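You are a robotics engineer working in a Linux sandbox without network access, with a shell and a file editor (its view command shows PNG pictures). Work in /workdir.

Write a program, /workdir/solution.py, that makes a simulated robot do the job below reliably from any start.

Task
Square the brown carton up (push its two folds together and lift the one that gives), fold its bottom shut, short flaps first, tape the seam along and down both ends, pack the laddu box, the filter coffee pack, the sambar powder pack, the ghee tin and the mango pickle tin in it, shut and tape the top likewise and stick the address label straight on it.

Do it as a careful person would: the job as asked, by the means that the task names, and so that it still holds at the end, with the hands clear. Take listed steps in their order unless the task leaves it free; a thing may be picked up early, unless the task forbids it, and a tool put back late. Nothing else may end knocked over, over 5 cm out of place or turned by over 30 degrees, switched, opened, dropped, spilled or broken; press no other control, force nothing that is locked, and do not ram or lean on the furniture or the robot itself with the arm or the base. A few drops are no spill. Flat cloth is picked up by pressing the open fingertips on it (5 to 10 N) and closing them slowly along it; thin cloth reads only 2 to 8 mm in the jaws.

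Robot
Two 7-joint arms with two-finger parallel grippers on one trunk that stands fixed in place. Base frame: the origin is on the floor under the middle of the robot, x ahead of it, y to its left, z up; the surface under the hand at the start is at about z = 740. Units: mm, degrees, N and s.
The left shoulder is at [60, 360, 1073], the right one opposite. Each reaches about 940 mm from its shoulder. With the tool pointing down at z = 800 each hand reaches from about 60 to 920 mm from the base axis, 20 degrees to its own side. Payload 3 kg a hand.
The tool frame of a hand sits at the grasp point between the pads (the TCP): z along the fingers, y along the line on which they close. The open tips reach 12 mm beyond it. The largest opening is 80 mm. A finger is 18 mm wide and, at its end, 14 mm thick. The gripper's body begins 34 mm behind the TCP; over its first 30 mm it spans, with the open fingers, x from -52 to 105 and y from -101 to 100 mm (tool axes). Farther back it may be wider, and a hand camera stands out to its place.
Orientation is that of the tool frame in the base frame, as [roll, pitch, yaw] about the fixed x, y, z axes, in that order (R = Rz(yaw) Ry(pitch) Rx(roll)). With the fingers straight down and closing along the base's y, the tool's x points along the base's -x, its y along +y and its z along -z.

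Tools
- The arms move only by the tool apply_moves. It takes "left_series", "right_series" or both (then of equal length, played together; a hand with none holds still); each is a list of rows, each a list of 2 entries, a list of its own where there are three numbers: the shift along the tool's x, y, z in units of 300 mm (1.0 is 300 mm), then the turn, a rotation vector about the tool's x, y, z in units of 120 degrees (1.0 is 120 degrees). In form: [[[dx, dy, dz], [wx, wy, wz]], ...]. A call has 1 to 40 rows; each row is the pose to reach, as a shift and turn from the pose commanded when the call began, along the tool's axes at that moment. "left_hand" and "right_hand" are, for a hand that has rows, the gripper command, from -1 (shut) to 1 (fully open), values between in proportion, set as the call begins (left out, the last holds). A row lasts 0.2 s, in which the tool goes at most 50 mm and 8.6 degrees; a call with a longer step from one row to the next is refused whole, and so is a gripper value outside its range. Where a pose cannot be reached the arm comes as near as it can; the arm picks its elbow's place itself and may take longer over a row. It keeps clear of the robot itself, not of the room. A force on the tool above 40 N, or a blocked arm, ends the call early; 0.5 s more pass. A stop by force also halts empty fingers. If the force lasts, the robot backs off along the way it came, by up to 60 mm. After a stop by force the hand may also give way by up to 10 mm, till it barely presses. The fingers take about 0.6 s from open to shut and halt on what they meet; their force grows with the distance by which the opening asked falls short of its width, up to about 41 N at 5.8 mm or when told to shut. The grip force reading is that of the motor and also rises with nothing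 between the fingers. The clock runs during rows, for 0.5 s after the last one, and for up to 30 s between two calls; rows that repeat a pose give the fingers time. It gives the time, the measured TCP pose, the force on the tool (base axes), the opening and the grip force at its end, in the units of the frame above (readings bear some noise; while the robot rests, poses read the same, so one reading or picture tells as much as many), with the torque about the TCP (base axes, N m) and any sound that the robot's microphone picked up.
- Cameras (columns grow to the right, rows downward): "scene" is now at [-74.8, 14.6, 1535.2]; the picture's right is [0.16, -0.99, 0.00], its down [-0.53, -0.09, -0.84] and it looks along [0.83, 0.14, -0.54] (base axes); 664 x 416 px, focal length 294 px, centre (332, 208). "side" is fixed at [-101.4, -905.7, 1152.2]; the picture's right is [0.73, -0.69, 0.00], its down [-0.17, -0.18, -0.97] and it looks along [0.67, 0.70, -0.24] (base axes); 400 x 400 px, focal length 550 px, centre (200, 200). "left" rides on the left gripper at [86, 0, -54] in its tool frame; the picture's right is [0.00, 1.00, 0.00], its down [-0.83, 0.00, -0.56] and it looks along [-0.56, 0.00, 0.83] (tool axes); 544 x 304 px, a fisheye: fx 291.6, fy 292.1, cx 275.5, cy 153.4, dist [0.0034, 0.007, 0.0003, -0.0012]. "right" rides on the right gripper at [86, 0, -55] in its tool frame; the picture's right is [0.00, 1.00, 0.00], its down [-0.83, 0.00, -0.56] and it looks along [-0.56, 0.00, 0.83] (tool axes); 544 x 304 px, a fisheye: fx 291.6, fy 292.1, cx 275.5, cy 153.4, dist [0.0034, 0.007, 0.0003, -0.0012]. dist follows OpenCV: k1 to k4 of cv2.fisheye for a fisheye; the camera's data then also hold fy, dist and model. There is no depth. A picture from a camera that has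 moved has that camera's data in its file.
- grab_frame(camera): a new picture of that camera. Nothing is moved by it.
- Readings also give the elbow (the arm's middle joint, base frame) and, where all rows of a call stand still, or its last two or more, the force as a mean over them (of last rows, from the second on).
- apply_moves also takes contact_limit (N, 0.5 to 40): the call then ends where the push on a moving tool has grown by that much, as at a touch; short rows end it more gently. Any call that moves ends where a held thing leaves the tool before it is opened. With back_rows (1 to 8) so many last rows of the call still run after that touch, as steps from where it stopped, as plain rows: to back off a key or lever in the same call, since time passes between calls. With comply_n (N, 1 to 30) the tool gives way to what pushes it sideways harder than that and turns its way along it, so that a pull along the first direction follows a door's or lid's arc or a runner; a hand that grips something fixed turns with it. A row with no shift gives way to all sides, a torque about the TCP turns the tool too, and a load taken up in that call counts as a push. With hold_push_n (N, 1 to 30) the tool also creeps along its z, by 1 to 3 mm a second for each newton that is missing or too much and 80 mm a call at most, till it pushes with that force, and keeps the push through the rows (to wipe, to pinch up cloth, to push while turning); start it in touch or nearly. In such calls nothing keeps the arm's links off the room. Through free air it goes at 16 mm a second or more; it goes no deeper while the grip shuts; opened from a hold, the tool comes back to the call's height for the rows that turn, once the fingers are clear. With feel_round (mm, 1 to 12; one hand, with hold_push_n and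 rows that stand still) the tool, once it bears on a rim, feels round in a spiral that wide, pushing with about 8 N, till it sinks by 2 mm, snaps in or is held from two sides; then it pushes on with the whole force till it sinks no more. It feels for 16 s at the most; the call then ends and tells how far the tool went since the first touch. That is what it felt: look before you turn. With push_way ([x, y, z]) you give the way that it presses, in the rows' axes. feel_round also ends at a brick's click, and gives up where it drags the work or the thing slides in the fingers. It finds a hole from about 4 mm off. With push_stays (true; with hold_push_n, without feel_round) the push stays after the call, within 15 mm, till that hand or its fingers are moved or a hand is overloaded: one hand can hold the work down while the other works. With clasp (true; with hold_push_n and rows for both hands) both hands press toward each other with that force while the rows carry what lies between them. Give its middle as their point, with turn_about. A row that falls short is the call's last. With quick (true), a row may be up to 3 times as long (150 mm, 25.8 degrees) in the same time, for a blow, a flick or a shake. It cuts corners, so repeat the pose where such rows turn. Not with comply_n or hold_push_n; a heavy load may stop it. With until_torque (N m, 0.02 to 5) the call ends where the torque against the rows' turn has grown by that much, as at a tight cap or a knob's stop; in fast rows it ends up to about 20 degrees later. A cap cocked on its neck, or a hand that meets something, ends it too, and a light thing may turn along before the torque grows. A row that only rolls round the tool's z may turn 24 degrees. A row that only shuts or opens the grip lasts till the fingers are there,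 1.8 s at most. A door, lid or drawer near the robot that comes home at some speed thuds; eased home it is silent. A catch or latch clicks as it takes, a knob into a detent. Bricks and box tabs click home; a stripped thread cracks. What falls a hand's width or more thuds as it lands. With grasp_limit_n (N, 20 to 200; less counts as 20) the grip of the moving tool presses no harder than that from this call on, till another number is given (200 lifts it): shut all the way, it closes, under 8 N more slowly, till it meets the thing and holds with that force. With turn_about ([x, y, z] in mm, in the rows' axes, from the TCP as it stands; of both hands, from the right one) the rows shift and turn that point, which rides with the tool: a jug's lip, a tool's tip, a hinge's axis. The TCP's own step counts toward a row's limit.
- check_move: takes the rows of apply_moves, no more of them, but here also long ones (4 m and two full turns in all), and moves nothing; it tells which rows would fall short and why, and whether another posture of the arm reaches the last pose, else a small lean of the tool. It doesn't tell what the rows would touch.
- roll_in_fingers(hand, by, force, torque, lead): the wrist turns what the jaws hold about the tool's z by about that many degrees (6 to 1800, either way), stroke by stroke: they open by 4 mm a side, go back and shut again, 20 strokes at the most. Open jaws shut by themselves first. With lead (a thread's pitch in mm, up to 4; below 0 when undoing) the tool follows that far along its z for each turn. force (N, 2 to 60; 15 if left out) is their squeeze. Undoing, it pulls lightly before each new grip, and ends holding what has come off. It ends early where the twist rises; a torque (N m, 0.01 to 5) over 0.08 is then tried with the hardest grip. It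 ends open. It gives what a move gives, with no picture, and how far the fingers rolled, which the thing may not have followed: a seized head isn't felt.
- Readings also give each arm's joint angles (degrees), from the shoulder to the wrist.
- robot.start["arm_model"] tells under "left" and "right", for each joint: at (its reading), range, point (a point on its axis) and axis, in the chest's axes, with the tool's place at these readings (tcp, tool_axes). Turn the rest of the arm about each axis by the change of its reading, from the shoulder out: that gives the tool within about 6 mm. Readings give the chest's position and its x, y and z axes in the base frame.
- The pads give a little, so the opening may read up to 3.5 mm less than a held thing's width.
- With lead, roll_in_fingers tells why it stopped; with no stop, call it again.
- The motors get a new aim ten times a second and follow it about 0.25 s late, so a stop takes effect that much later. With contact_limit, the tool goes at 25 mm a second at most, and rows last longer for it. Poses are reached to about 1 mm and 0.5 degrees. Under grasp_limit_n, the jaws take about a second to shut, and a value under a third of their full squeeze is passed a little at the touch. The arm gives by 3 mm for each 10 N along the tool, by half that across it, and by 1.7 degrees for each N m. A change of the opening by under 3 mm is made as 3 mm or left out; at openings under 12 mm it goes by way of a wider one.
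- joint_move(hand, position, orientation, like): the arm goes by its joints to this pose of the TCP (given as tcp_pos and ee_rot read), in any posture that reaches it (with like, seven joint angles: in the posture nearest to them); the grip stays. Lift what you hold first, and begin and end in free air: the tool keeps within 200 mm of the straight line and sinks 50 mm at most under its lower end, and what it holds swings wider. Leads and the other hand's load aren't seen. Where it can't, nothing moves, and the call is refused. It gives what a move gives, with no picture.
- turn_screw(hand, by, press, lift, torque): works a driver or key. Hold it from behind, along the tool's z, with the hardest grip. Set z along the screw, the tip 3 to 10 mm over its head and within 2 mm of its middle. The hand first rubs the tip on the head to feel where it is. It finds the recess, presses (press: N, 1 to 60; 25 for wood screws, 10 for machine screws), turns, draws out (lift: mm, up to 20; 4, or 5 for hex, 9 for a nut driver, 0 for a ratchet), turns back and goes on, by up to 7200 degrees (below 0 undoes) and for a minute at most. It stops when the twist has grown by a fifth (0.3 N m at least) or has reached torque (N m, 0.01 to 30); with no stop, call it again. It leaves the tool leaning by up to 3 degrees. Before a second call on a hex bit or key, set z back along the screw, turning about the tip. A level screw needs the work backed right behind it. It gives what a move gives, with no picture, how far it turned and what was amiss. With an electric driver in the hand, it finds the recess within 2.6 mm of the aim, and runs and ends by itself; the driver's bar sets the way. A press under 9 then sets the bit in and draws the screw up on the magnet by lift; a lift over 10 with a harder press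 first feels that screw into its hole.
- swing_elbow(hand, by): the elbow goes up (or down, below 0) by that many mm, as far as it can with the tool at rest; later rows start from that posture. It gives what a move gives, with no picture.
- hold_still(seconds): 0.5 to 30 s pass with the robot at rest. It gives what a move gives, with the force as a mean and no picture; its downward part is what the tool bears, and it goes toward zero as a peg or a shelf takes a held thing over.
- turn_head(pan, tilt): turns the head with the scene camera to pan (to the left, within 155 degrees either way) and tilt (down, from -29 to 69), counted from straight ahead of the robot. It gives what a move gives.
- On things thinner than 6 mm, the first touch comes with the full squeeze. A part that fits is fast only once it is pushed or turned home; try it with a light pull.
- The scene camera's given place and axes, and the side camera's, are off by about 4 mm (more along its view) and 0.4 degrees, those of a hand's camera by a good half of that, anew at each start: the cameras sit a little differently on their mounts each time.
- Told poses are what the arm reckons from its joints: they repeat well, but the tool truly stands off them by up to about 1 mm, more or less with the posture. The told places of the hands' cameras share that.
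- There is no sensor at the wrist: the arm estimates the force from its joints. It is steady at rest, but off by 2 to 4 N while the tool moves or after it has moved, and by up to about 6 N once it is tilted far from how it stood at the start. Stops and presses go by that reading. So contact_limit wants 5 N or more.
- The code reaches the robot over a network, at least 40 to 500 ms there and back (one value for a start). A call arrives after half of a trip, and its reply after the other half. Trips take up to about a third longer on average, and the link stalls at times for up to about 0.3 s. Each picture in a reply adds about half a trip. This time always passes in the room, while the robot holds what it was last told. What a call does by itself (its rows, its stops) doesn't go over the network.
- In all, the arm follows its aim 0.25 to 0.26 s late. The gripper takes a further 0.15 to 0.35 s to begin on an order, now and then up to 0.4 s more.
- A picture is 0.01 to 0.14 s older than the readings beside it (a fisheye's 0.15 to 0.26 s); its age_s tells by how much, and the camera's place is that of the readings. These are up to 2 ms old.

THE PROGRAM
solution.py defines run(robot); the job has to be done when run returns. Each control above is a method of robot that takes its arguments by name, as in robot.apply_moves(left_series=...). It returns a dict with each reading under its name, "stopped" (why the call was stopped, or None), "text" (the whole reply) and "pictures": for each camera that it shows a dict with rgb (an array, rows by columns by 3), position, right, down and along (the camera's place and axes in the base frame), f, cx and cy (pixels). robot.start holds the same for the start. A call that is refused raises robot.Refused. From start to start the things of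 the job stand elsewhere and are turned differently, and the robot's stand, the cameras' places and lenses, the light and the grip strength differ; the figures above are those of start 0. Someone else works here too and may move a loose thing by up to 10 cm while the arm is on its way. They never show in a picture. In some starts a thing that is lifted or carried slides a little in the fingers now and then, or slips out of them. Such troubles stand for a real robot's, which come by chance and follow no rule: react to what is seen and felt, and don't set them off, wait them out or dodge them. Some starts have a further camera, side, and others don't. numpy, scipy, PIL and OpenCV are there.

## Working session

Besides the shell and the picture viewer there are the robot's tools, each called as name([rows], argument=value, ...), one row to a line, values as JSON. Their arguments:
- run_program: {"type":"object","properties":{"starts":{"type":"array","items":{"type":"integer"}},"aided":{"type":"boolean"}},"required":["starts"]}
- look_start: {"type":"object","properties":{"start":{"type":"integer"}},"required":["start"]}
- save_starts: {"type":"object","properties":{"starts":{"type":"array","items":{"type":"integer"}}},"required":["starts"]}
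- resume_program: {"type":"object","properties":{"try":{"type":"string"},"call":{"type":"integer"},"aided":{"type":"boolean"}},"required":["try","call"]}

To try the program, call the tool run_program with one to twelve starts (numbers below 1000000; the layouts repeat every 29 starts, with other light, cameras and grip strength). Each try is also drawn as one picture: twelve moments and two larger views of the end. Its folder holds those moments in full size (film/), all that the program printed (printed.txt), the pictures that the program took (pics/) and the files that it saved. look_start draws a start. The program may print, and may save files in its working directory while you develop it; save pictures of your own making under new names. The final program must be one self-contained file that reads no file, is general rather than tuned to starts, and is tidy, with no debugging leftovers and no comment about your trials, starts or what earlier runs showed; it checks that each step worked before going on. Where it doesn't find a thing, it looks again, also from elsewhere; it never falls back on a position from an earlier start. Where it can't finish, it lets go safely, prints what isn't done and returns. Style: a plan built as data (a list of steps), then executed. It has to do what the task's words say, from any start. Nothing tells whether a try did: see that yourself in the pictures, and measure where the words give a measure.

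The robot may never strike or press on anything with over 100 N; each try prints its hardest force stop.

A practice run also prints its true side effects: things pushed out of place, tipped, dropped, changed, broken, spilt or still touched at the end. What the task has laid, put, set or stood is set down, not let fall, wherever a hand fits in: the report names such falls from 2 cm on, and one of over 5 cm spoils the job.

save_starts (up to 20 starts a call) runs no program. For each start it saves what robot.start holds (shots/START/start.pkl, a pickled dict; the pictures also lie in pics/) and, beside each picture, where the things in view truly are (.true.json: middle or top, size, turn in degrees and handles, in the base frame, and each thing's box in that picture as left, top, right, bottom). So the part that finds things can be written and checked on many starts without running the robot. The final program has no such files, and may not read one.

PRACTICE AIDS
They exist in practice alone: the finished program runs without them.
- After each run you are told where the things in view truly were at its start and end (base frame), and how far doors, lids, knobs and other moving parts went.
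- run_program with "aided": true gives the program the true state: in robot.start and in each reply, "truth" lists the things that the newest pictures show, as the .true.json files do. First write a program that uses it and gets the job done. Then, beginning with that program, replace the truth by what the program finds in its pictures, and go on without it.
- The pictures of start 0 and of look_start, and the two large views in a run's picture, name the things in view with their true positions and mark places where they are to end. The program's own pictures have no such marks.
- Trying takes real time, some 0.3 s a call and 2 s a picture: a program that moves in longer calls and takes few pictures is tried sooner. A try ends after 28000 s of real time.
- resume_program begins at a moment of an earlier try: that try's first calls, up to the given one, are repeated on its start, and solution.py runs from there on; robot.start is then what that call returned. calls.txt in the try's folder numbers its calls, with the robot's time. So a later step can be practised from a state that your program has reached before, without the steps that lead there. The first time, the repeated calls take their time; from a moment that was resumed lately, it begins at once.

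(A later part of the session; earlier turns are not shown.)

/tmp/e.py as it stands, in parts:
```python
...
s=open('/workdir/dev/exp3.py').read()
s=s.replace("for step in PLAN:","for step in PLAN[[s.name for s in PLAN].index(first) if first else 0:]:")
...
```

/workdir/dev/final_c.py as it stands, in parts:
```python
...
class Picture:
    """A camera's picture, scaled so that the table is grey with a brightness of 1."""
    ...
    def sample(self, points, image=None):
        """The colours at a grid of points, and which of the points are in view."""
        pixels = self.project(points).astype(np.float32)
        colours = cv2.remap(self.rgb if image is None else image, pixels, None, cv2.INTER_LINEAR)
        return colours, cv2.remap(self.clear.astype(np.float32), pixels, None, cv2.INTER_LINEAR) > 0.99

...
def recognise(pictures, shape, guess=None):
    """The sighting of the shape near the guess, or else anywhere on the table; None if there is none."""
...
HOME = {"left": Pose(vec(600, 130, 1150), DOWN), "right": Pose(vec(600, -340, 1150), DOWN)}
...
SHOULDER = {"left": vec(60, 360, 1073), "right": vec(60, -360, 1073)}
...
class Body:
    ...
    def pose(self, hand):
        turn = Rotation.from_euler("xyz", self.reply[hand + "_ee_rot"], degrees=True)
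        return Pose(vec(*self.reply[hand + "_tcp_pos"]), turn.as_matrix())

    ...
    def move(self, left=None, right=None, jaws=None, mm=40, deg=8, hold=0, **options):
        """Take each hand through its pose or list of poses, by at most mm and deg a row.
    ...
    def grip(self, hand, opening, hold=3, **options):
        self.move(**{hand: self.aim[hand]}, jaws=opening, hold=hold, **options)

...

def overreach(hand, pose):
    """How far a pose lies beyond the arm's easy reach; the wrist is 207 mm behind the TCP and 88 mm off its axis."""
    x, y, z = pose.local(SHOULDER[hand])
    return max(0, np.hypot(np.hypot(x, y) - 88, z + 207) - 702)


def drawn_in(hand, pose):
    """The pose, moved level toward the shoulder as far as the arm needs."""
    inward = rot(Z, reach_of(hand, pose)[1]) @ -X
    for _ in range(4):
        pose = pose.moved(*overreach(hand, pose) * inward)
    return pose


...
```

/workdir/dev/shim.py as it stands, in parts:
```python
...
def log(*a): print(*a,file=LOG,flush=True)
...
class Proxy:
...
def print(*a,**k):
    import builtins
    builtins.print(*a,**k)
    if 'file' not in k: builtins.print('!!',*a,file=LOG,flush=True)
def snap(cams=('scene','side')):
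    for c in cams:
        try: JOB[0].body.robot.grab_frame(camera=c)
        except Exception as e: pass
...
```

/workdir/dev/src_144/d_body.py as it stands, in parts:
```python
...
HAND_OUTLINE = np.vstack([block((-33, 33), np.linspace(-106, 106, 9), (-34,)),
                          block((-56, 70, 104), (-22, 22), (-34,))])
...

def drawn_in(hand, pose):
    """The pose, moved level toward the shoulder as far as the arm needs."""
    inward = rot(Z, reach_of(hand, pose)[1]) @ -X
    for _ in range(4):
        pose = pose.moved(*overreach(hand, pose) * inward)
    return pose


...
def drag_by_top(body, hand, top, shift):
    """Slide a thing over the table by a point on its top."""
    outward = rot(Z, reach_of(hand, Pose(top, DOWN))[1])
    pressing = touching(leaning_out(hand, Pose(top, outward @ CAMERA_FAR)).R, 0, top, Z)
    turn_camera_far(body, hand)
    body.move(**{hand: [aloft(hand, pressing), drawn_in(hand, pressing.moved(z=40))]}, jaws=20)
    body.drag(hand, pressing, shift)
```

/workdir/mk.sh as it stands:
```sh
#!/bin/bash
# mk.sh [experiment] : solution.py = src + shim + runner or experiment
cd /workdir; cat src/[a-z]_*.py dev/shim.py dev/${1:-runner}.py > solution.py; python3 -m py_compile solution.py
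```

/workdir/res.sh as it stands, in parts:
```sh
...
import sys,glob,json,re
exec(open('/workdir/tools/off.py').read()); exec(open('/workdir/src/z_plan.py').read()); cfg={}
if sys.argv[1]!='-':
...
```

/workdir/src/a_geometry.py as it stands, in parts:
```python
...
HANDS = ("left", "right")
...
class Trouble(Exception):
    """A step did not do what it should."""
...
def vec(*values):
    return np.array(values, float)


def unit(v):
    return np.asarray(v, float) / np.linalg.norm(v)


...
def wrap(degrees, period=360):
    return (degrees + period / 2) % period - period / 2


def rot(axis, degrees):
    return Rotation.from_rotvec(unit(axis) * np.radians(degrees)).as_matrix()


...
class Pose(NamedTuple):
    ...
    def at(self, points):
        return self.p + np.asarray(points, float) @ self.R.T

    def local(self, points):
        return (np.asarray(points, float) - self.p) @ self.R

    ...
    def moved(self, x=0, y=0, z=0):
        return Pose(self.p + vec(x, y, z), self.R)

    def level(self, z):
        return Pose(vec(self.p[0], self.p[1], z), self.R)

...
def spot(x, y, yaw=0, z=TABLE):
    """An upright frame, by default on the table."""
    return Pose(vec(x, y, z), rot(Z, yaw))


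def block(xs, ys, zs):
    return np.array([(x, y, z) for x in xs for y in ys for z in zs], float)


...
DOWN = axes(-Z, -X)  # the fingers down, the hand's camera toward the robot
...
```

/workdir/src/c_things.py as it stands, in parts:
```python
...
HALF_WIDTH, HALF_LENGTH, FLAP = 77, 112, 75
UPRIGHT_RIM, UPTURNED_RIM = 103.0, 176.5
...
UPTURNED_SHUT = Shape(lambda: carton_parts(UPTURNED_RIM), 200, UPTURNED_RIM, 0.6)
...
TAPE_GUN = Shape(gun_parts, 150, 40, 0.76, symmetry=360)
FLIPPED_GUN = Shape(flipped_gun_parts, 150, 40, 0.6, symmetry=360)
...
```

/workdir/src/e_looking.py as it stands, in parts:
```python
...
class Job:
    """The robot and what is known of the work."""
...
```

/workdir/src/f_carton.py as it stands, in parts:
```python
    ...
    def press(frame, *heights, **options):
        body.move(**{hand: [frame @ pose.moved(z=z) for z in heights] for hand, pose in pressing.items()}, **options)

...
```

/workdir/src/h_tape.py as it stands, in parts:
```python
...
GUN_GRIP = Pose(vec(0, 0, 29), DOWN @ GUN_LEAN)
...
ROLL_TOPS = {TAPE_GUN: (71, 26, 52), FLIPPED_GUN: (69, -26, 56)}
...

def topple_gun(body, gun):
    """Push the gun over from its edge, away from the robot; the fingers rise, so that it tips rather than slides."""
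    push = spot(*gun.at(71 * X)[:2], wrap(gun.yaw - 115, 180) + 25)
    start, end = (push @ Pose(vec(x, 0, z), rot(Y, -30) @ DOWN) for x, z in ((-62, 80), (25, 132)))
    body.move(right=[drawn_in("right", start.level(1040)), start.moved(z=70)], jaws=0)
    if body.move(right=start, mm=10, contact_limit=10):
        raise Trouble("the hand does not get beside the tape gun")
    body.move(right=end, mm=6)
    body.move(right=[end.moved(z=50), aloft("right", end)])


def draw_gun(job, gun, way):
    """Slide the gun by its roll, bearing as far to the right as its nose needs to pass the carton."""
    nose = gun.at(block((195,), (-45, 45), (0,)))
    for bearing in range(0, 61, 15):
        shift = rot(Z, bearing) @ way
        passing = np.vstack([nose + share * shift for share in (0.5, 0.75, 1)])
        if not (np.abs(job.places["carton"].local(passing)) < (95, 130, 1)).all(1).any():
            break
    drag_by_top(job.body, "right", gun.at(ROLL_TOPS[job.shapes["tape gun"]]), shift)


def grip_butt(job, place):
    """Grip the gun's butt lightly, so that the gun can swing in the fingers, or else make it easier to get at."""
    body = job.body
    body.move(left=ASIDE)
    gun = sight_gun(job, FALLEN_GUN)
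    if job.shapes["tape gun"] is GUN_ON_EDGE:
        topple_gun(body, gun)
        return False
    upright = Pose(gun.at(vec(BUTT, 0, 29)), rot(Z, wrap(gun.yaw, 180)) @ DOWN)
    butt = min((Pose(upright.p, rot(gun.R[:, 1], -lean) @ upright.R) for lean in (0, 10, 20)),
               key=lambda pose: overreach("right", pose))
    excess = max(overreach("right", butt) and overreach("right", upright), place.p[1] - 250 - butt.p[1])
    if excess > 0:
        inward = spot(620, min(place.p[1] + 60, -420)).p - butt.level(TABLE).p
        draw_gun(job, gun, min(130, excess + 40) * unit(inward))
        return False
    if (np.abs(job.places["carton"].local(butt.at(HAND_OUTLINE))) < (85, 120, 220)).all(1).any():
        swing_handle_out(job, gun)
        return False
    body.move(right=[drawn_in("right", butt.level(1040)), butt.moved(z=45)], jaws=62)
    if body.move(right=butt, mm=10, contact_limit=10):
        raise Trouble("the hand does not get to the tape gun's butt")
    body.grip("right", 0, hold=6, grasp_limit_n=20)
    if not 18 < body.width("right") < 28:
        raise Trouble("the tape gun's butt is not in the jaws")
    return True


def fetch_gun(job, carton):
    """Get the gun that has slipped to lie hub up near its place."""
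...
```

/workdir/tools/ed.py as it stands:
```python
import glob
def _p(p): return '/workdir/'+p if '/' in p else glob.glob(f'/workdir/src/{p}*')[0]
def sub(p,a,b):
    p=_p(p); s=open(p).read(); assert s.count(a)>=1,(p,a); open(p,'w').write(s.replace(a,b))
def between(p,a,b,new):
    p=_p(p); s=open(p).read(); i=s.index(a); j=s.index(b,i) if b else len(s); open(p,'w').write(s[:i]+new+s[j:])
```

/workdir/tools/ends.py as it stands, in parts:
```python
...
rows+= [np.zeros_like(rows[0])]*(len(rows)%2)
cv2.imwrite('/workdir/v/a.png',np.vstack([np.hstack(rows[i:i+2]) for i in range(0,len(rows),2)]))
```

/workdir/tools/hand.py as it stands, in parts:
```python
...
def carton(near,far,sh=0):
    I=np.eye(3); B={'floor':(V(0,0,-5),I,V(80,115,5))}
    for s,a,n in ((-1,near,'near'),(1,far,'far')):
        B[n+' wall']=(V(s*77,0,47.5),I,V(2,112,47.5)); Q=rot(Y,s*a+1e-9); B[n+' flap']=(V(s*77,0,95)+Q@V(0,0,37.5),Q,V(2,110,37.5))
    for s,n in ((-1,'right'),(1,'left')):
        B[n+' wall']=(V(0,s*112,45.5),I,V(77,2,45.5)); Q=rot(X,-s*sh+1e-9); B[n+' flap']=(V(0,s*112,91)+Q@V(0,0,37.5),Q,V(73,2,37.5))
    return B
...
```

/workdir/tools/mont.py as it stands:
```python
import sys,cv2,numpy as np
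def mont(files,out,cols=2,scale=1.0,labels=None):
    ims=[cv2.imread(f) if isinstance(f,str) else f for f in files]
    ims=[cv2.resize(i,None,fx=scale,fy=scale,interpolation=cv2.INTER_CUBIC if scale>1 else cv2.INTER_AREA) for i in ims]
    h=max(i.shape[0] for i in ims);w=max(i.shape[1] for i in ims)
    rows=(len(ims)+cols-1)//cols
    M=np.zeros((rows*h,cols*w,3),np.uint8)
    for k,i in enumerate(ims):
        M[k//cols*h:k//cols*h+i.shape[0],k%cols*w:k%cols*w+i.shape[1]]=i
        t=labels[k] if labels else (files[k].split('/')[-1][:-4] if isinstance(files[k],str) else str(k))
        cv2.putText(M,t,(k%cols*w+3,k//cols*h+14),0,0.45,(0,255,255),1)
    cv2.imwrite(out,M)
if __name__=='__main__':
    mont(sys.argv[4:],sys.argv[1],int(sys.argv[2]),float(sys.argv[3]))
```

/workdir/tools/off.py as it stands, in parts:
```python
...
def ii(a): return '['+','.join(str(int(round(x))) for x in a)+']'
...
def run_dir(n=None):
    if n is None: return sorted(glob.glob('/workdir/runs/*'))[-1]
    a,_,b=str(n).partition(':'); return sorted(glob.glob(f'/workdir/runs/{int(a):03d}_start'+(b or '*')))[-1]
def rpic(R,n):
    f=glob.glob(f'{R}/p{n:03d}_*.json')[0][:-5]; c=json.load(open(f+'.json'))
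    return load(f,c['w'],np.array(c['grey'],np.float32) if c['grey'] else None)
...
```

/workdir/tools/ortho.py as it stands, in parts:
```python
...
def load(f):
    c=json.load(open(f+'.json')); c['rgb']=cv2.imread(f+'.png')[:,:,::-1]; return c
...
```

```bash
cd /workdir; cat > /tmp/e2.py <<'E'
exec(open('/workdir/tools/ed.py').read())
between('h_tape','def topple_gun(','def draw_gun(','''def topple_gun(job, gun):
    """Push the gun over from its edge, wrist clear of the carton; the fingers rise, so that it tips and does not slide."""
    body, floor = job.body, job.places["carton"]
    side = int(np.sign(floor.local(gun.p)[1]))
    hand, other = HANDS[::side]

    def stroke(turn):
        push = spot(*gun.at(71 * X)[:2], wrap(gun.yaw - 90 + turn + 25 * side, 180) - 25 * side)
        return [push @ Pose(vec(x, 0, z), rot(Y, -30) @ DOWN) for x, z in ((-62, 80), (25, 132))]

    def cramped(poses):
        beyond = np.abs(floor.local(wrist_of(hand, poses[0]))) - (HALF_WIDTH, HALF_LENGTH, UPTURNED_RIM)
        return max(0, 160 - np.linalg.norm(np.maximum(beyond, 0))) + overreach(hand, poses[1])

    start, end = min(map(stroke, (0, 12, -12, 24, -24, 36, -36)), key=cramped)
    body.move(**{other: HOME[other].moved(y=-200 * side)})
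    body.move(**{hand: [drawn_in(hand, start.level(1040)), start.moved(z=70)]}, jaws=0)
    if body.move(**{hand: start}, mm=10, contact_limit=10):
        raise Trouble("the hand does not get beside the tape gun")
    body.move(**{hand: end}, mm=6)
    body.move(**{hand: [end.moved(z=50), drawn_in(hand, end.level(1040))]})


''')
sub('h_tape','topple_gun(body, gun)','topple_gun(job, gun)')
sub('d_body','''def overreach(hand, pose):
    """How far a pose lies beyond the arm's easy reach; the wrist is 207 mm behind the TCP and 88 mm off its axis."""
    x, y, z = pose.local(SHOULDER[hand])
    return max(0, np.hypot(np.hypot(x, y) - 88, z + 207) - 702)
''','''def wrist_of(hand, pose):
    """The wrist lies behind the TCP, off the tool's axis toward the shoulder."""
    return pose.at(88 * unit(pose.local(SHOULDER[hand]) * (1, 1, 0)) - 207 * Z)


def overreach(hand, pose):
    """How far a pose lies beyond the arm's easy reach."""
    return max(0, np.linalg.norm(wrist_of(hand, pose) - SHOULDER[hand]) - 702)
''')
E
python3 /tmp/e2.py; sed -n 30,110p src/a_geometry.py; ./mk.sh exp2079
```

```text
def vec(*values):
    return np.array(values, float)


def unit(v):
    return np.asarray(v, float) / np.linalg.norm(v)


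def sin(degrees):
    return np.sin(np.radians(degrees))


def cos(degrees):
    return np.cos(np.radians(degrees))


def wrap(degrees, period=360):
    return (degrees + period / 2) % period - period / 2


def rot(axis, degrees):
    return Rotation.from_rotvec(unit(axis) * np.radians(degrees)).as_matrix()


def axes(z, x):
    """The orientation with this z axis and about this x axis."""
    z = unit(z)
    x = unit(x - np.dot(x, z) * z)
    return np.column_stack([x, np.cross(z, x), z])


def turn_between(a, b):
    """The rotation vector, in degrees and in the axes of a, that leads from a to b."""
    return np.degrees(Rotation.from_matrix(a.T @ b).as_rotvec())


class Pose(NamedTuple):
    p: np.ndarray
    R: np.ndarray

    def __matmul__(self, other):
        return Pose(self.at(other.p), self.R @ other.R)

    def at(self, points):
        return self.p + np.asarray(points, float) @ self.R.T

    def local(self, points):
        return (np.asarray(points, float) - self.p) @ self.R

    def inverse(self):
        return Pose(-self.p @ self.R, self.R.T)

    def moved(self, x=0, y=0, z=0):
        return Pose(self.p + vec(x, y, z), self.R)

    def level(self, z):
        return Pose(vec(self.p[0], self.p[1], z), self.R)

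    def towards(self, other, share):
        turn = np.radians(turn_between(self.R, other.R)) * share
        return Pose(self.p + (other.p - self.p) * share, self.R @ Rotation.from_rotvec(turn).as_matrix())

    def gap(self, other):
        return np.linalg.norm(self.p - other.p), np.linalg.norm(turn_between(self.R, other.R))

    @property
    def yaw(self):
        return np.degrees(np.arctan2(self.R[1, 0], self.R[0, 0]))


def spot(x, y, yaw=0, z=TABLE):
    """An upright frame, by default on the table."""
    return Pose(vec(x, y, z), rot(Z, yaw))


def block(xs, ys, zs):
    return np.array([(x, y, z) for x in xs for y in ys for z in zs], float)
```

resume_program(try="148_start2074", call=197, aided=true)

```text
start 2074: the program ran to its end; ended at 774 s after 150 calls; force stops 0; side effects: none; picture: runs/153_start2074/film.png
truly, at the start (base frame, mm): brown carton middle [715.0, -65.0, 742.0], turned -90.0 degrees; laddu box middle [630.0, 240.0, 757.0], turned 2.0 degrees; brown carton inside top [670.0, -65.0, 818.0], turned -90.0 degrees; filter coffee pack middle [630.0, 130.0, 758.0], turned 2.0 degrees; sambar powder pack middle [775.0, 240.0, 755.0], turned 2.0 degrees; ghee tin middle [755.0, 135.0, 760.0], turned -90.0 degrees; mango pickle tin middle [850.0, 135.0, 760.0], turned -90.0 degrees; address label middle [920.0, -310.0, 815.0], turned -90.0 degrees; brown carton back bottom flap middle [626.0, -215.0, 751.0], turned to 0.0 degrees (shut 90.0, open 0.0); brown carton right bottom flap middle [630.0, -250.0, 744.0], turned to -0.0 degrees (shut 90.0, open 0.0); brown carton front bottom flap middle [626.0, -65.0, 742.0], turned to 0.0 degrees (shut 90.0, open 0.0); brown carton back wall middle [715.0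, -215.0, 751.0], turned to 178.0 degrees (shut 90.0, open 0.0); brown carton left bottom flap middle [630.0, -30.0, 748.0], turned to 0.0 degrees (shut 90.0, open 0.0); brown carton right wall middle [715.0, -251.0, 744.0], turned to 2.0 degrees (shut 90.0, open 0.0); brown carton left wall middle [715.0, -30.0, 748.0], turned to 2.0 degrees (shut 90.0, open 0.0); brown carton back top flap middle [804.0, -215.0, 751.0], turned to 0.0 degrees (shut 90.0, open 0.0)
truly, at the end (base frame, mm): brown carton middle [577.0, -218.0, 866.0], turned -96.0 degrees; laddu box middle [630.0, 240.0, 757.0], turned 2.0 degrees; brown carton inside top [653.0, -225.0, 911.0], turned -96.0 degrees; filter coffee pack middle [630.0, 130.0, 758.0], turned 2.0 degrees; sambar powder pack middle [775.0, 240.0, 755.0], turned 2.0 degrees; ghee tin middle [755.0, 135.0, 760.0], turned -90.0 degrees; mango pickle tin middle [850.0, 135.0, 760.0], turned -90.0 degrees; address label middle [920.0, -310.0, 815.0], turned -90.0 degrees; brown carton right bottom flap middle [646.0, -299.0, 913.0], turned to 90.0 degrees (shut 90.0, open 0.0); brown carton front bottom flap middle [615.0, -222.0, 917.0], turned to 90.3 degrees (shut 90.0, open 0.0); brown carton back bottom flap middle [692.0, -231.0, 917.0], turned to 90.3 degrees (shut 90.0, open 0.0); brown carton right wall middle [642.0, -337.0, 866.0], turned to 89.4 degrees (shut 90.0, open 0.0); brown carton left bottom flap middle [660.0, -153.0, 913.0], turned to 90.0 degrees (shut 90.0, open 0.0); brown carton back wall middle [730.0, -234.0, 866.0], turned to 90.6 degrees (shut 90.0, open 0.0); brown carton left wall middle [664.0, -115.0, 866.0], turned to 89.4 degrees (shut 90.0, open 0.0); brown carton right top flap middle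 [642.0, -337.0, 782.0], turned to 0.0 degrees (shut 90.0, open 0.0)
truly, parts that move: brown carton back bottom flap turns from 90 (shut) to 0 (open) degrees: 0 at the start, 0 to 90.3 on the way, 90.3 at the end; brown carton right bottom flap turns from 90 (shut) to 0 (open) degrees: -0 at the start, -0 to 90 on the way, 90 at the end; brown carton front bottom flap turns from 90 (shut) to 0 (open) degrees: 0 at the start, 0 to 90.3 on the way, 90.3 at the end; brown carton back wall turns from 90 (shut) to 0 (open) degrees: 178 at the start, 90.6 to 178 on the way, 90.6 at the end; brown carton left bottom flap turns from 90 (shut) to 0 (open) degrees: 0 at the start, 0 to 90 on the way, 90 at the end; brown carton right wall turns from 90 (shut) to 0 (open) degrees: 2 at the start, 2 to 89.4 on the way, 89.4 at the end; brown carton left wall turns from 90 (shut) to 0 (open) degrees: 2 at the start, 2 to 89.4 on the way, 89.4 at the end; brown carton back top flap turns from 90 (shut) to 0 (open) degrees: 0 at the start, 0 to 0.7 on the way, 0.7 at the end
Trouble in 'tape the bottom': the hand does not get beside the tape gun
Trouble in 'tape the bottom': the tape gun is not to be seen at its place
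Trouble in 'tape the bottom': the tape gun is not to be seen at its place
Trouble in 'tape the bottom': the tape gun is not to be seen at its place
```

```bash
cd /workdir; grep -v '^#[0-9]* J' runs/153_start2074/log.txt | cut -c1-200 | sed 's/hardest press.*//' | head -90
```

```text
[715,-521,740] 9.672053378756202
#3 L[600,130,1150] w79.9 R[600,-339,1150] w79.9 | C[577,-218,866]-6  
#6 L[616,-95,1107] R[615,-354,1106] | C[577,-218,866]-6  
   see UPTURNED_SHUT [652,-228] -5.4  m0.94 s1.00 err[-1.2 -2.3] 0.6 
#9 L[600,479,1150] | C[577,-218,866]-6  
#10 R[827,-501,972] | C[577,-218,866]-6  
   see TAPE_GUN NONE [('[1180,-227]', 0.0, np.float64(0.0)), ('[801,-451]', 0.45, np.float64(1.0))]
   see FLIPPED_GUN NONE [('[892,-436]', 0.18, np.float64(1.0)), ('[839,-458]', 0.4, np.float64(1.0))]
   see GUN_ON_EDGE [829,-438] -110.6 [-24] m0.86 s0.88 err[ 350.7 -192.7] 75.4 
#12 L[600,331,1150] | C[577,-218,866]-6  
#13 R[744,-521,890] w0.0 g17 | C[577,-218,866]-6  
#14 R[745,-521,878] e[0,0,58]/0 q[-21,34,10,108,38,15,-65] | C[577,-218,866]-6  stopped in row 3 (right hand): the force on the tool changed by as much as was asked; the 
!! Trouble in 'tape the bottom': the hand does not get beside the tape gun
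#15 L[600,330,1150] w79.9 | C[577,-218,866]-6  
#16 L[600,330,1150] | C[577,-218,866]-6  
#17 R[745,-521,878] w13.9 | C[577,-218,866]-6  red[807,-479,789]-105t90 
#18 R[745,-520,1049] | C[577,-218,866]-6  
#23 L[600,130,1150] w79.9 R[600,-340,1150] w79.9 | C[577,-218,866]-6  
#26 L[614,-98,1106] R[614,-357,1106] | C[577,-218,866]-6  
   see UPTURNED_SHUT [652,-228] -5.4  m0.94 s1.00 err[-1.3 -2.4] 0.6 
#29 L[600,479,1150] | C[577,-218,866]-6  
#30 R[829,-503,972] | C[577,-218,866]-6  
   see TAPE_GUN NONE [('[1121,-237]', 0.0, np.float64(0.0)), ('[796,-455]', 0.45, np.float64(1.0))]
   see FLIPPED_GUN NONE [('[862,-407]', 0.18, np.float64(1.0)), ('[834,-457]', 0.38, np.float64(1.0))]
   see GUN_ON_EDGE [822,-439] -104.2 [-24] m0.85 s0.90 err[ 344.  -193.8] 81.8 
#32 L[600,330,1150] | C[577,-218,866]-6  
#33 R[744,-519,891] w0.0 g16 | C[577,-218,866]-6  
#34 R[744,-518,820] | C[577,-218,866]-6  
#35 R[830,-503,872] | C[577,-218,866]-6  red[854,-472,794]-84t107 
#36 R[829,-503,1040] | C[577,-218,866]-6  red[835,-470,789]-92t90 
#39 L[600,130,1150] w79.9 R[600,-340,1150] w79.5 | C[577,-218,866]-6  
#42 L[531,2,1180] w79.9 R[530,-469,1180] w79.5 | C[577,-218,866]-6  
#45 L[614,-97,1106] R[614,-357,1107] | C[577,-218,866]-6  
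   see UPTURNED_SHUT [652,-228] -5.2  m0.94 s1.00 err[-1.2 -2.4] 0.8 
#48 L[600,479,1150] | C[577,-218,866]-6  
#49 R[837,-414,972] | C[577,-218,866]-6  
   see TAPE_GUN NONE [('[756,-252]', 0.0, np.float64(0.0)), ('[824,-446]', 0.38, np.float64(1.0))]
   see FLIPPED_GUN NONE [('[910,-381]', 0.04, np.float64(1.0)), ('[860,-463]', 0.41, np.float64(1.0))]
   see GUN_ON_EDGE [835,-421] -90.4 [-4] m0.89 s0.81 err[ 354.4 -175.5] -84.4 MOVED 25
#51 L[600,331,1150] | C[577,-218,866]-6  
#52 R[773,-505,891] w0.0 g16 | C[577,-218,866]-6  
#53 R[772,-505,820] | C[577,-218,866]-6  
#54 R[858,-488,873] | C[577,-218,866]-6  red[871,-466,794]-80t113 
#55 R[858,-488,1040] | C[577,-218,866]-6  red[845,-466,789]-90t90 
#58 L[600,130,1150] w79.9 R[599,-340,1150] w79.9 | C[577,-218,866]-6  
#61 L[614,-98,1106] R[614,-356,1106] | C[577,-218,866]-6  
   see UPTURNED_SHUT [652,-228] -5.6  m0.94 s1.00 err[-1.3 -1.8] 0.4 
#64 L[600,479,1150] | C[577,-218,866]-6  
#65 R[838,-406,972] | C[577,-218,866]-6  
   see TAPE_GUN NONE [('[763,-244]', 0.0, np.float64(0.0)), ('[833,-438]', 0.38, np.float64(1.0))]
   see FLIPPED_GUN NONE [('[900,-359]', 0.05, np.float64(1.0)), ('[870,-454]', 0.41, np.float64(1.0))]
   see GUN_ON_EDGE [842,-421] -88.8 [-8] m0.89 s0.86 err[ 362.  -174.4] -82.8 
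#67 L[600,330,1150] | C[577,-218,866]-6  
#68 R[783,-506,890] w0.0 g16 | C[577,-218,866]-6  
#69 R[784,-506,820] | C[577,-218,866]-6  
#70 R[868,-486,871] | C[577,-218,866]-6  red[886,-459,794]-76t106 
#71 R[868,-486,1040] | C[577,-218,866]-6  red[873,-460,789]-81t90 
#74 L[600,130,1150] w79.9 R[600,-340,1150] w79.9 | C[577,-218,866]-6  
#77 L[614,-99,1106] R[614,-356,1106] | C[577,-218,866]-6  
   see UPTURNED_SHUT [652,-228] -5.6  m0.94 s1.00 err[-1.4 -2.6] 0.4 
#80 L[599,480,1150] | C[577,-218,866]-6  
#81 R[834,-397,972] | C[577,-218,866]-6  
   see TAPE_GUN NONE [('[861,-434]', 0.4, np.float64(1.0)), ('[860,-434]', 0.38, np.float64(1.0))]
   see FLIPPED_GUN NONE [('[869,-438]', 0.31, np.float64(1.0)), ('[899,-438]', 0.41, np.float64(1.0))]
   see GUN_ON_EDGE [860,-411] -77.4 [-5] m0.86 s0.91 err[ 378.6 -162. ] -71.4 MOVED 28
#83 L[600,330,1150] | C[577,-218,866]-6  
#84 R[819,-506,890] w0.0 g16 | C[577,-218,866]-6  
#85 R[819,-506,820] | C[577,-218,866]-6  
#86 R[898,-469,872] | C[577,-218,866]-6  red[904,-448,794]-63t114 
#87 R[898,-469,1041] | C[577,-218,866]-6  
#90 L[600,130,1150] w79.9 R[600,-340,1150] w79.9 | C[577,-218,866]-6  
#93 L[614,-99,1107] R[614,-358,1107] | C[577,-218,866]-6  
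   see UPTURNED_SHUT [652,-228] -5.7  m0.93 s1.00 err[-1.7 -2. ] 0.3 
#96 L[600,479,1150] | C[577,-218,866]-6  
#97 R[830,-385,971] | C[577,-218,866]-6  
   see TAPE_GUN NONE [('[918,-436]', 0.38, np.float64(0.78)), ('[917,-435]', 0.36, np.float64(0.79))]
   see FLIPPED_GUN NONE [('[900,-423]', 0.51, np.float64(1.0)), ('[896,-422]', 0.49, np.float64(1.0))]
   see GUN_ON_EDGE NONE [('[896,-416]', 0.65, np.float64(0.78)), ('[896,-417]', 0.66, np.float64(1.0))]
!! Trouble in 'tape the bottom': the tape gun is not to be seen at its place
#99 L[600,480,1150] w79.9 | C[577,-218,866]-6  
#100 L[600,480,1150] | C[577,-218,866]-6  
#101 R[830,-386,972] w79.9 | C[577,-218,866]-6  
#102 R[813,-386,1050] | C[577,-218,866]-6  
#107 L[600,130,1150] w79.9 R[600,-340,1150] w79.9 | C[577,-218,866]-6  
#112 L[600,130,1150] w79.9 R[600,-340,1150] w79.9 | C[577,-218,866]-6  
#115 L[614,-99,1106] R[614,-357,1107] | C[577,-218,866]-6  
   see UPTURNED_SHUT [652,-228] -5.5  m0.94 s1.00 err[-1.4 -2.1] 0.5 
#118 L[600,481,1150] | C[577,-218,866]-6  
#119 R[831,-385,971] | C[577,-218,866]-6  
   see TAPE_GUN NONE [('[912,-431]', 0.38, np.float64(0.85)), ('[915,-433]', 0.35, np.float64(0.84))]
```

```bash
cd /workdir; cat > /tmp/e3.py <<'E'
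exec(open('/workdir/tools/ed.py').read())
between('h_tape','def topple_gun(','def grip_butt(','''def meets_carton(job, points, bounds):
    return (np.abs(job.places["carton"].local(points)) < bounds).all(1).any()


def topple_gun(job, gun):
    """Press on the upright roll and draw it sideways: toward the plate, unless the gun would fall on the carton."""
    landing = gun.at(block(range(-115, 200, 35), (-70, -115), (0,)))
    side = 1 if meets_carton(job, landing, (80, 115, 1)) else -1
    drag_by_top(job.body, "right", gun.at(vec(71, 0, 111)), side * 80 * gun.R[:, 1])


def draw_gun(job, gun, way):
    """Slide the gun by its roll, bearing as far to the right as its nose needs to pass the carton."""
    nose = gun.at(block((195,), (-45, 45), (0,)))
    for bearing in range(0, 61, 15):
        shift = rot(Z, bearing) @ way
        if not meets_carton(job, np.vstack([nose + share * shift for share in (0.5, 0.75, 1)]), (95, 130, 1)):
            break
    drag_by_top(job.body, "right", gun.at(ROLL_TOPS[job.shapes["tape gun"]]), shift)


''')
sub('h_tape','''    if (np.abs(job.places["carton"].local(butt.at(HAND_OUTLINE))) < (85, 120, 220)).all(1).any():''','''    if meets_carton(job, butt.at(HAND_OUTLINE), (85, 120, 220)):''')
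between('d_body','def wrist_of(','def drawn_in(','''def overreach(hand, pose):
    """How far a pose lies beyond the arm's easy reach; the wrist is 207 mm behind the TCP and 88 mm off its axis."""
    x, y, z = pose.local(SHOULDER[hand])
    return max(0, np.hypot(np.hypot(x, y) - 88, z + 207) - 702)


''')
E
python3 /tmp/e3.py; diff src/d_body.py dev/src_144/d_body.py; ./mk.sh exp2079; cat > tools/lg.sh <<'E'
#!/bin/bash
grep -v '^#[0-9]* J' /workdir/runs/$1_start*/log.txt | grep -v 'NONE\|L\[60[01],4[78][0-9],115[01]\]\|L\[599,4\|see UPTURNED_SHUT' | sed 's/hardest press.*//; s/C\[[-0-9,]*\][-0-9]* *//' | cut -c1-190 | head -${2:-70}
E
chmod +x tools/lg.sh
```

```text
(no output)
```

resume_program(try="148_start2074", call=197, aided=true)

```text
start 2074: the program ran to its end; ended at 695 s after 103 calls; force stops 0; side effects: none; picture: runs/154_start2074/film.png
truly, at the start (base frame, mm): brown carton middle [715.0, -65.0, 742.0], turned -90.0 degrees; laddu box middle [630.0, 240.0, 757.0], turned 2.0 degrees; brown carton inside top [670.0, -65.0, 818.0], turned -90.0 degrees; filter coffee pack middle [630.0, 130.0, 758.0], turned 2.0 degrees; sambar powder pack middle [775.0, 240.0, 755.0], turned 2.0 degrees; ghee tin middle [755.0, 135.0, 760.0], turned -90.0 degrees; mango pickle tin middle [850.0, 135.0, 760.0], turned -90.0 degrees; address label middle [920.0, -310.0, 815.0], turned -90.0 degrees; brown carton back bottom flap middle [626.0, -215.0, 751.0], turned to 0.0 degrees (shut 90.0, open 0.0); brown carton right bottom flap middle [630.0, -250.0, 744.0], turned to -0.0 degrees (shut 90.0, open 0.0); brown carton front bottom flap middle [626.0, -65.0, 742.0], turned to 0.0 degrees (shut 90.0, open 0.0); brown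 carton back wall middle [715.0, -215.0, 751.0], turned to 178.0 degrees (shut 90.0, open 0.0); brown carton left bottom flap middle [630.0, -30.0, 748.0], turned to 0.0 degrees (shut 90.0, open 0.0); brown carton right wall middle [715.0, -251.0, 744.0], turned to 2.0 degrees (shut 90.0, open 0.0); brown carton left wall middle [715.0, -30.0, 748.0], turned to 2.0 degrees (shut 90.0, open 0.0); brown carton back top flap middle [804.0, -215.0, 751.0], turned to 0.0 degrees (shut 90.0, open 0.0)
truly, at the end (base frame, mm): brown carton middle [572.0, -215.0, 866.0], turned -98.0 degrees; laddu box middle [630.0, 240.0, 757.0], turned 2.0 degrees; brown carton inside top [648.0, -226.0, 911.0], turned -98.0 degrees; filter coffee pack middle [630.0, 130.0, 758.0], turned 2.0 degrees; sambar powder pack middle [775.0, 240.0, 755.0], turned 2.0 degrees; ghee tin middle [755.0, 135.0, 760.0], turned -90.0 degrees; mango pickle tin middle [850.0, 135.0, 760.0], turned -90.0 degrees; address label middle [920.0, -310.0, 815.0], turned -90.0 degrees; brown carton right bottom flap middle [638.0, -299.0, 913.0], turned to 90.0 degrees (shut 90.0, open 0.0); brown carton front bottom flap middle [609.0, -220.0, 917.0], turned to 90.3 degrees (shut 90.0, open 0.0); brown carton back bottom flap middle [686.0, -232.0, 917.0], turned to 90.3 degrees (shut 90.0, open 0.0); brown carton right wall middle [632.0, -337.0, 866.0], turned to 89.4 degrees (shut 90.0, open 0.0); brown carton left bottom flap middle [658.0, -153.0, 913.0], turned to 90.0 degrees (shut 90.0, open 0.0); brown carton back wall middle [724.0, -238.0, 866.0], turned to 90.6 degrees (shut 90.0, open 0.0); brown carton left wall middle [663.0, -116.0, 866.0], turned to 89.4 degrees (shut 90.0, open 0.0); brown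 carton right top flap middle [632.0, -337.0, 782.0], turned to 0.0 degrees (shut 90.0, open 0.0)
truly, parts that move: brown carton back bottom flap turns from 90 (shut) to 0 (open) degrees: 0 at the start, 0 to 90.3 on the way, 90.3 at the end; brown carton right bottom flap turns from 90 (shut) to 0 (open) degrees: -0 at the start, -0 to 90 on the way, 90 at the end; brown carton front bottom flap turns from 90 (shut) to 0 (open) degrees: 0 at the start, 0 to 90.3 on the way, 90.3 at the end; brown carton back wall turns from 90 (shut) to 0 (open) degrees: 178 at the start, 90.6 to 178 on the way, 90.6 at the end; brown carton left bottom flap turns from 90 (shut) to 0 (open) degrees: 0 at the start, 0 to 90 on the way, 90 at the end; brown carton right wall turns from 90 (shut) to 0 (open) degrees: 2 at the start, 2 to 89.4 on the way, 89.4 at the end; brown carton left wall turns from 90 (shut) to 0 (open) degrees: 2 at the start, 2 to 89.4 on the way, 89.4 at the end; brown carton back top flap turns from 90 (shut) to 0 (open) degrees: 0 at the start, 0 to 0.7 on the way, 0.7 at the end
```

```bash
cd /workdir; tools/lg.sh 154 100
```

```text
[715,-521,740] 9.672053378756202
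#3 L[600,130,1150] w79.9 R[600,-339,1150] w79.9 | 
#6 L[615,-95,1106] R[615,-354,1106] | 
#10 R[827,-501,972] | 
   see GUN_ON_EDGE [829,-438] -110.5 [-24] m0.85 s0.88 err[ 350.5 -192.8] 75.5 
#12 R[631,-380,1050] | 
#13 R[804,-505,903] w20.1 | 
#14 R[804,-505,860] | red[809,-479,792]-111t90 
#15 R[732,-478,860] F[2,-2,9] | red[736,-452,792]-110t90 
#16 R[730,-478,964] e[-2,0,-6]/1 | red[736,-449,789]-110t90 
#19 L[600,130,1150] w79.9 R[600,-340,1150] w79.9 | 
#22 L[530,0,1180] w79.9 R[530,-469,1180] w79.9 | 
#25 L[614,-98,1106] R[614,-356,1107] | 
#29 R[762,-486,972] | 
   see GUN_ON_EDGE [752,-413] -109.5 [-22] m0.83 s0.96 err[ 271.8 -175.6] 76.5 MOVED 25
#31 R[630,-380,1050] | 
#32 R[729,-480,903] w20.5 | 
#33 R[729,-480,860] | red[735,-452,792]-110t90 
#34 R[804,-507,850] e[0,0,-9]/0 | red[780,-478,775]-114t168 
#35 R[804,-506,970] | red[777,-478,767]-112t176 
#38 L[600,130,1150] w79.9 R[600,-340,1150] w79.5 | 
#41 L[613,-100,1106] R[614,-358,1106] | 
#45 R[804,-504,971] | red[787,-479,767]-114t175 
   see FLIPPED_GUN [819,-454] -114.4  m0.87 s1.00 err[ 342.  -209.3] 71.6 
#47 R[629,-380,1051] | 
#48 R[767,-506,849] w19.8 | 
#49 R[767,-507,812] e[0,-1,8]/0 | red[794,-478,768]-114t178 stopped in row 9 (right hand): the force on the tool changed by as much as was asked; the 
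#50 R[718,-526,810] e[3,1,-1]/0 F[2,1,9] | red[746,-497,769]-114t180 
#51 R[716,-527,964] e[-2,-1,-6]/0 | 
#54 L[600,130,1150] w79.9 R[600,-340,1150] w79.5 | 
#57 L[614,-100,1106] R[613,-358,1107] | 
#61 R[768,-525,972] | 
   see FLIPPED_GUN [776,-473] -114.1  m0.86 s1.00 err[ 301.5 -233.2] 71.9 
#63 R[816,-384,814] w61.7 | 
#64 R[816,-384,770] | 
#65 R[816,-384,769] w22.1 g21 | 
#66 R[505,-384,1072] | red[472,-413,939]-114t108 
#67 R[680,-586,1072] F[-2,0,-4] | red[648,-616,939]-113t108 
#68 R[681,-586,1073] F[-1,1,-4] | red[636,-576,937]-170t108 
#69 R[743,-517,1043] F[-1,-1,-5] | red[784,-493,901]9t73 
#70 R[546,-550,856] F[-3,-2,-3] | red[681,-511,808]9t16 
#71 R[619,-538,794] | red[757,-497,775]10t3 
#72 R[619,-538,777] e[0,-1,4]/0 F[-3,0,4] | red[758,-497,770]10t2 
#73 R[620,-538,776] w62.0 | red[757,-497,769]10 
#74 R[619,-538,1020] | 
#77 L[600,130,1150] w79.9 R[600,-340,1150] w79.9 | 
#80 R[698,-515,972] | 
   see TAPE_GUN [728,-521] 9.7  m0.86 s0.99  
#82 R[717,-524,804] w50.2 | 
#83 R[716,-523,775] | 
#84 R[737,-520,770] | red[763,-495,769]10 
#85 R[737,-519,770] w22.1 g21 | 
#87 R[737,-519,793] F[-1,-1,-4] w22.1 | red[764,-497,792]10 
#89 R[714,-522,789] F[-2,-1,-4] w22.1 | red[741,-499,789]10 
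#90 R[714,-521,770] e[0,0,4]/0 w22.1 | red[741,-499,769]10 stopped in row 6 (right hand): the force on the tool changed by as much as was asked; the 
#91 R[714,-521,770] w50.2 | 
#92 R[703,-523,1024] | 
#95 L[614,-99,1106] R[614,-358,1107] | 
#98 L[672,-51,967] w79.9 R[621,-405,967] w79.9 | 
#101 L[600,130,1150] R[599,-340,1150] | 
   tape [51 46 52 50 46 52 53 55 50 55 56 56 58 55 53 53 50 44 38 36 34 35 33 31 30 31 38]
   tape [70 72 74 80 75 78 82]
   tape [105  95  96  98  97  89 102]
RESULT True
```

```bash
cd /workdir; cat > /tmp/t2.py <<'E'
exec(open('/workdir/tools/off.py').read())
R=run_dir(154); p=rpic(R,62); s=recognise([p],FLIPPED_GUN); F=s.frame; print(ii(F.p),F.yaw)
xs=np.arange(-130,230,.5); ys=np.arange(100,-100,-.5)
P=np.dstack([*np.meshgrid(xs,ys),np.full((len(ys),len(xs)),57.)])
im,_=p.sample(F.at(P)); im=np.clip(im[:,:,::-1]*90,0,255).astype(np.uint8).copy()
for x in range(-100,221,20): cv2.line(im,(int((x+130)*2),0),(int((x+130)*2),12),(0,255,255),1); cv2.putText(im,str(x),(int((x+130)*2)-10,24),0,.33,(0,255,255))
for y in range(-80,81,20): cv2.line(im,(0,(100-y)*2),(12,(100-y)*2),(0,255,255),1); cv2.putText(im,str(y),(14,(100-y)*2+4),0,.35,(0,255,255))
cv2.circle(im,((69+130)*2,(100+26)*2),111,(255,255,0),1)
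cv2.imwrite('/workdir/v/a.png',im)
E
python3 /tmp/t2.py
```

```text
[776,-473,740] -114.2039730642615
```

View /workdir/v/a.png

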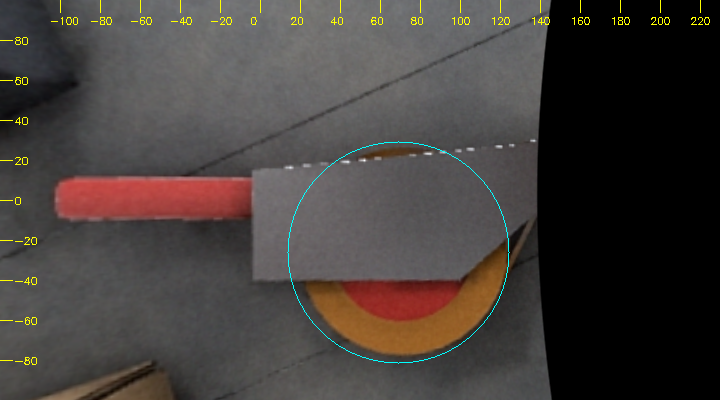

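```bash
cd /workdir; cat > /tmp/e4.py <<'E'
exec(open('/workdir/tools/ed.py').read())
sub('h_tape','gun.at(vec(71, 0, 111)), side * 80','gun.at(vec(71, 15 * side, 111)), side * 80')
E
python3 /tmp/e4.py; cat > dev/expedge.py <<'E'
def run(robot):
    global take_gun
    job=Job(Proxy(robot)); JOB[0]=job; body=job.body
    body.grey.update(right=Picture(raw_('/workdir/runs/148_start2074/pics/005_right')).grey,left=Picture(raw_('/workdir/runs/148_start2074/pics/004_left')).grey)
    home=spot(715,-521,9.7)
    job.places.update({'carton':spot(653,-225,-4),'tape gun':home,'address label':spot(920,-310,0)}); job.shapes.update({'carton':UPTURNED_SHUT,'tape gun':TAPE_GUN})
    job.dropped['tape gun']=home@GUN_GRIP; job.taped.add(UPTURNED_RIM)
    if 'to' in CFG:
        gun=spot(829,-438,-110.5); G=Pose(vec(-45,0,42),rot(Z,180)@rot(Y,0)@DOWN)
        G=Pose(vec(55,0,98),DOWN)
        g=gun@G
        body.move(right=[g.level(1000),g.moved(z=50)],jaws=80); body.move(right=g,mm=8,contact_limit=8); body.grip('right',0,hold=5,grasp_limit_n=40)
        x,y,yaw=CFG['to']; t=spot(x,y,yaw)@spot(-71,0,0,0)@G
        mid=spot(*((gun.at(71*X)+vec(x,y,0))/2)[:2]-vec(30,60),(yaw-110.5)/2)@spot(-71,0,0,0)@G
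        body.move(right=[g.moved(z=25),g.moved(-30,-60,25),mid.moved(z=25),t.moved(z=25)],mm=15,deg=5); body.move(right=t,mm=3,contact_limit=6); body.grip('right',80,hold=4); body.move(right=[t.moved(z=60),drawn_in('right',t.level(1040))],mm=15)
        log('PLACED')
    try: fetch_gun(job,UPTURNED_SHUT); log('RESULT ok')
    except Trouble as t: log('!!',t)
    snap()
def raw_(f):
    c=json.load(open(f+'.json')); c['rgb']=cv2.imread(f+'.png')[:,:,::-1]; return c
E
echo '{}' > dev/cfg.json; ./mk.sh expedge
```

```text
(no output)
```

resume_program(try="148_start2074", call=197, aided=true)

```text
start 2074: the program ran to its end; ended at 719 s after 122 calls; force stops 0; side effects: none; picture: runs/155_start2074/film.png
truly, at the start (base frame, mm): brown carton middle [715.0, -65.0, 742.0], turned -90.0 degrees; laddu box middle [630.0, 240.0, 757.0], turned 2.0 degrees; brown carton inside top [670.0, -65.0, 818.0], turned -90.0 degrees; filter coffee pack middle [630.0, 130.0, 758.0], turned 2.0 degrees; sambar powder pack middle [775.0, 240.0, 755.0], turned 2.0 degrees; ghee tin middle [755.0, 135.0, 760.0], turned -90.0 degrees; mango pickle tin middle [850.0, 135.0, 760.0], turned -90.0 degrees; address label middle [920.0, -310.0, 815.0], turned -90.0 degrees; brown carton back bottom flap middle [626.0, -215.0, 751.0], turned to 0.0 degrees (shut 90.0, open 0.0); brown carton right bottom flap middle [630.0, -250.0, 744.0], turned to -0.0 degrees (shut 90.0, open 0.0); brown carton front bottom flap middle [626.0, -65.0, 742.0], turned to 0.0 degrees (shut 90.0, open 0.0); brown carton back wall middle [715.0, -215.0, 751.0], turned to 178.0 degrees (shut 90.0, open 0.0); brown carton left bottom flap middle [630.0, -30.0, 748.0],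 turned to 0.0 degrees (shut 90.0, open 0.0); brown carton right wall middle [715.0, -251.0, 744.0], turned to 2.0 degrees (shut 90.0, open 0.0); brown carton left wall middle [715.0, -30.0, 748.0], turned to 2.0 degrees (shut 90.0, open 0.0); brown carton back top flap middle [804.0, -215.0, 751.0], turned to 0.0 degrees (shut 90.0, open 0.0)
truly, at the end (base frame, mm): brown carton middle [577.0, -218.0, 866.0], turned -96.0 degrees; laddu box middle [630.0, 240.0, 757.0], turned 2.0 degrees; brown carton inside top [653.0, -225.0, 911.0], turned -96.0 degrees; filter coffee pack middle [630.0, 130.0, 758.0], turned 2.0 degrees; sambar powder pack middle [775.0, 240.0, 755.0], turned 2.0 degrees; ghee tin middle [755.0, 135.0, 760.0], turned -90.0 degrees; mango pickle tin middle [850.0, 135.0, 760.0], turned -90.0 degrees; address label middle [920.0, -310.0, 815.0], turned -90.0 degrees; red tape gun middle [730.0, -464.0, 769.0], turned -132.0 degrees; brown carton right wall middle [642.0, -337.0, 866.0], turned to 89.4 degrees (shut 90.0, open 0.0); brown carton right bottom flap middle [646.0, -299.0, 913.0], turned to 90.0 degrees (shut 90.0, open 0.0); brown carton right top flap middle [642.0, -337.0, 782.0], turned to 0.0 degrees (shut 90.0, open 0.0); brown carton back bottom flap middle [692.0, -231.0, 917.0], turned to 90.3 degrees (shut 90.0, open 0.0); brown carton back wall middle [730.0, -234.0, 866.0], turned to 90.6 degrees (shut 90.0, open 0.0); brown carton front bottom flap middle [615.0, -222.0, 917.0], turned to 90.3 degrees (shut 90.0, open 0.0); brown carton back top flap middle [729.0, -234.0, 778.0], turned to 0.7 degrees (shut 90.0, open 0.0)
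truly, parts that move: brown carton back bottom flap turns from 90 (shut) to 0 (open) degrees: 0 at the start, 0 to 90.3 on the way, 90.3 at the end; brown carton right bottom flap turns from 90 (shut) to 0 (open) degrees: -0 at the start, -0 to 90 on the way, 90 at the end; brown carton front bottom flap turns from 90 (shut) to 0 (open) degrees: 0 at the start, 0 to 90.3 on the way, 90.3 at the end; brown carton back wall turns from 90 (shut) to 0 (open) degrees: 178 at the start, 90.6 to 178 on the way, 90.6 at the end; brown carton left bottom flap turns from 90 (shut) to 0 (open) degrees: 0 at the start, 0 to 90 on the way, 90 at the end; brown carton right wall turns from 90 (shut) to 0 (open) degrees: 2 at the start, 2 to 89.4 on the way, 89.4 at the end; brown carton left wall turns from 90 (shut) to 0 (open) degrees: 2 at the start, 2 to 89.4 on the way, 89.4 at the end; brown carton back top flap turns from 90 (shut) to 0 (open) degrees: 0 at the start, 0 to 0.7 on the way, 0.7 at the end
```

```bash
cd /workdir; tools/lg.sh 155 100 | grep -v '^#[0-9]* L'; echo '{"to":[760,-560,-20]}' > dev/cfg.json
```

```text
#10 R[828,-500,972] | 
   see GUN_ON_EDGE [829,-437] -110.2 [-24] m0.85 s0.90 err[ 350.8 -191.1] 75.8 
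#12 R[630,-380,1050] | 
#13 R[791,-498,902] w20.1 | 
#14 R[791,-498,860] | red[809,-479,792]-111t90 
#15 R[715,-471,850] e[0,-1,-9]/0 | red[748,-444,769]-121 
#16 R[716,-470,970] | 
#26 R[736,-456,972] | 
   see TAPE_GUN [755,-405] -121.7  m0.90 s1.00  
#29 R[760,-386,813] w0.0 g16 | 
#30 R[761,-387,800] e[0,0,27]/0 q[-10,48,8,89,6,44,-94] | stopped in row 3 (right hand): the force on the tool changed by as much as was asked; the 
#31 R[834,-390,799] | 
#32 R[835,-390,1019] | 
#33 R[600,-341,1149] w79.9 | 
#46 R[738,-455,972] | 
   see TAPE_GUN [758,-405] -122.9  m0.90 s1.00  
#49 R[764,-388,813] w0.0 g16 | 
#50 R[765,-388,800] e[0,0,27]/0 q[-9,48,6,88,8,44,-95] | stopped in row 3 (right hand): the force on the tool changed by as much as was asked; the 
#51 R[838,-392,799] | 
#52 R[838,-392,1020] | 
#53 R[599,-340,1149] w79.9 | 
#63 R[740,-455,972] | 
   see TAPE_GUN [759,-404] -123.5  m0.90 s1.00  
#66 R[767,-388,813] w0.0 g17 | 
#67 R[766,-388,800] e[0,0,27]/0 q[-10,48,7,88,7,44,-94] | stopped in row 3 (right hand): the force on the tool changed by as much as was asked; the 
#68 R[839,-392,799] | red[753,-444,769]-124 
#69 R[840,-392,1020] | 
#70 R[602,-340,1151] w79.9 | 
#80 R[741,-455,972] | 
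   see TAPE_GUN [763,-405] -124.5  m0.90 s1.00  
#83 R[772,-388,813] w0.0 g14 | 
#84 R[773,-388,800] e[0,0,27]/0 q[-11,50,8,85,5,45,-93] | stopped in row 3 (right hand): the force on the tool changed by as much as was asked; the 
#85 R[844,-394,800] | red[757,-443,769]-126 
#86 R[843,-394,1020] | 
#87 R[599,-342,1149] w79.5 | 
#97 R[745,-454,972] | 
   see TAPE_GUN [767,-405] -126.6  m0.90 s1.00  
#100 R[780,-389,814] w0.0 g14 | 
#101 R[780,-389,800] e[1,0,27]/0 q[-10,51,8,83,5,46,-94] | stopped in row 3 (right hand): the force on the tool changed by as much as was asked; the 
#102 R[847,-396,799] | red[766,-443,769]-132 
#103 R[848,-397,1019] | 
#104 R[599,-340,1150] w79.9 | 
#114 R[754,-453,972] | 
   see TAPE_GUN [782,-406] -131.9  m0.91 s1.00  
#116 R[630,-380,1051] | 
#117 R[754,-476,844] w20.5 | 
#118 R[754,-476,810] e[0,0,10]/0 | stopped in row 9 (right hand): the force on the tool changed by as much as was asked; the 
#119 R[719,-496,810] e[3,1,0]/0 F[2,1,10] | red[731,-464,769]-132 
#120 R[717,-498,962] e[-2,-2,-8]/1 | 
!! the tape gun does not come to lie at its place
```

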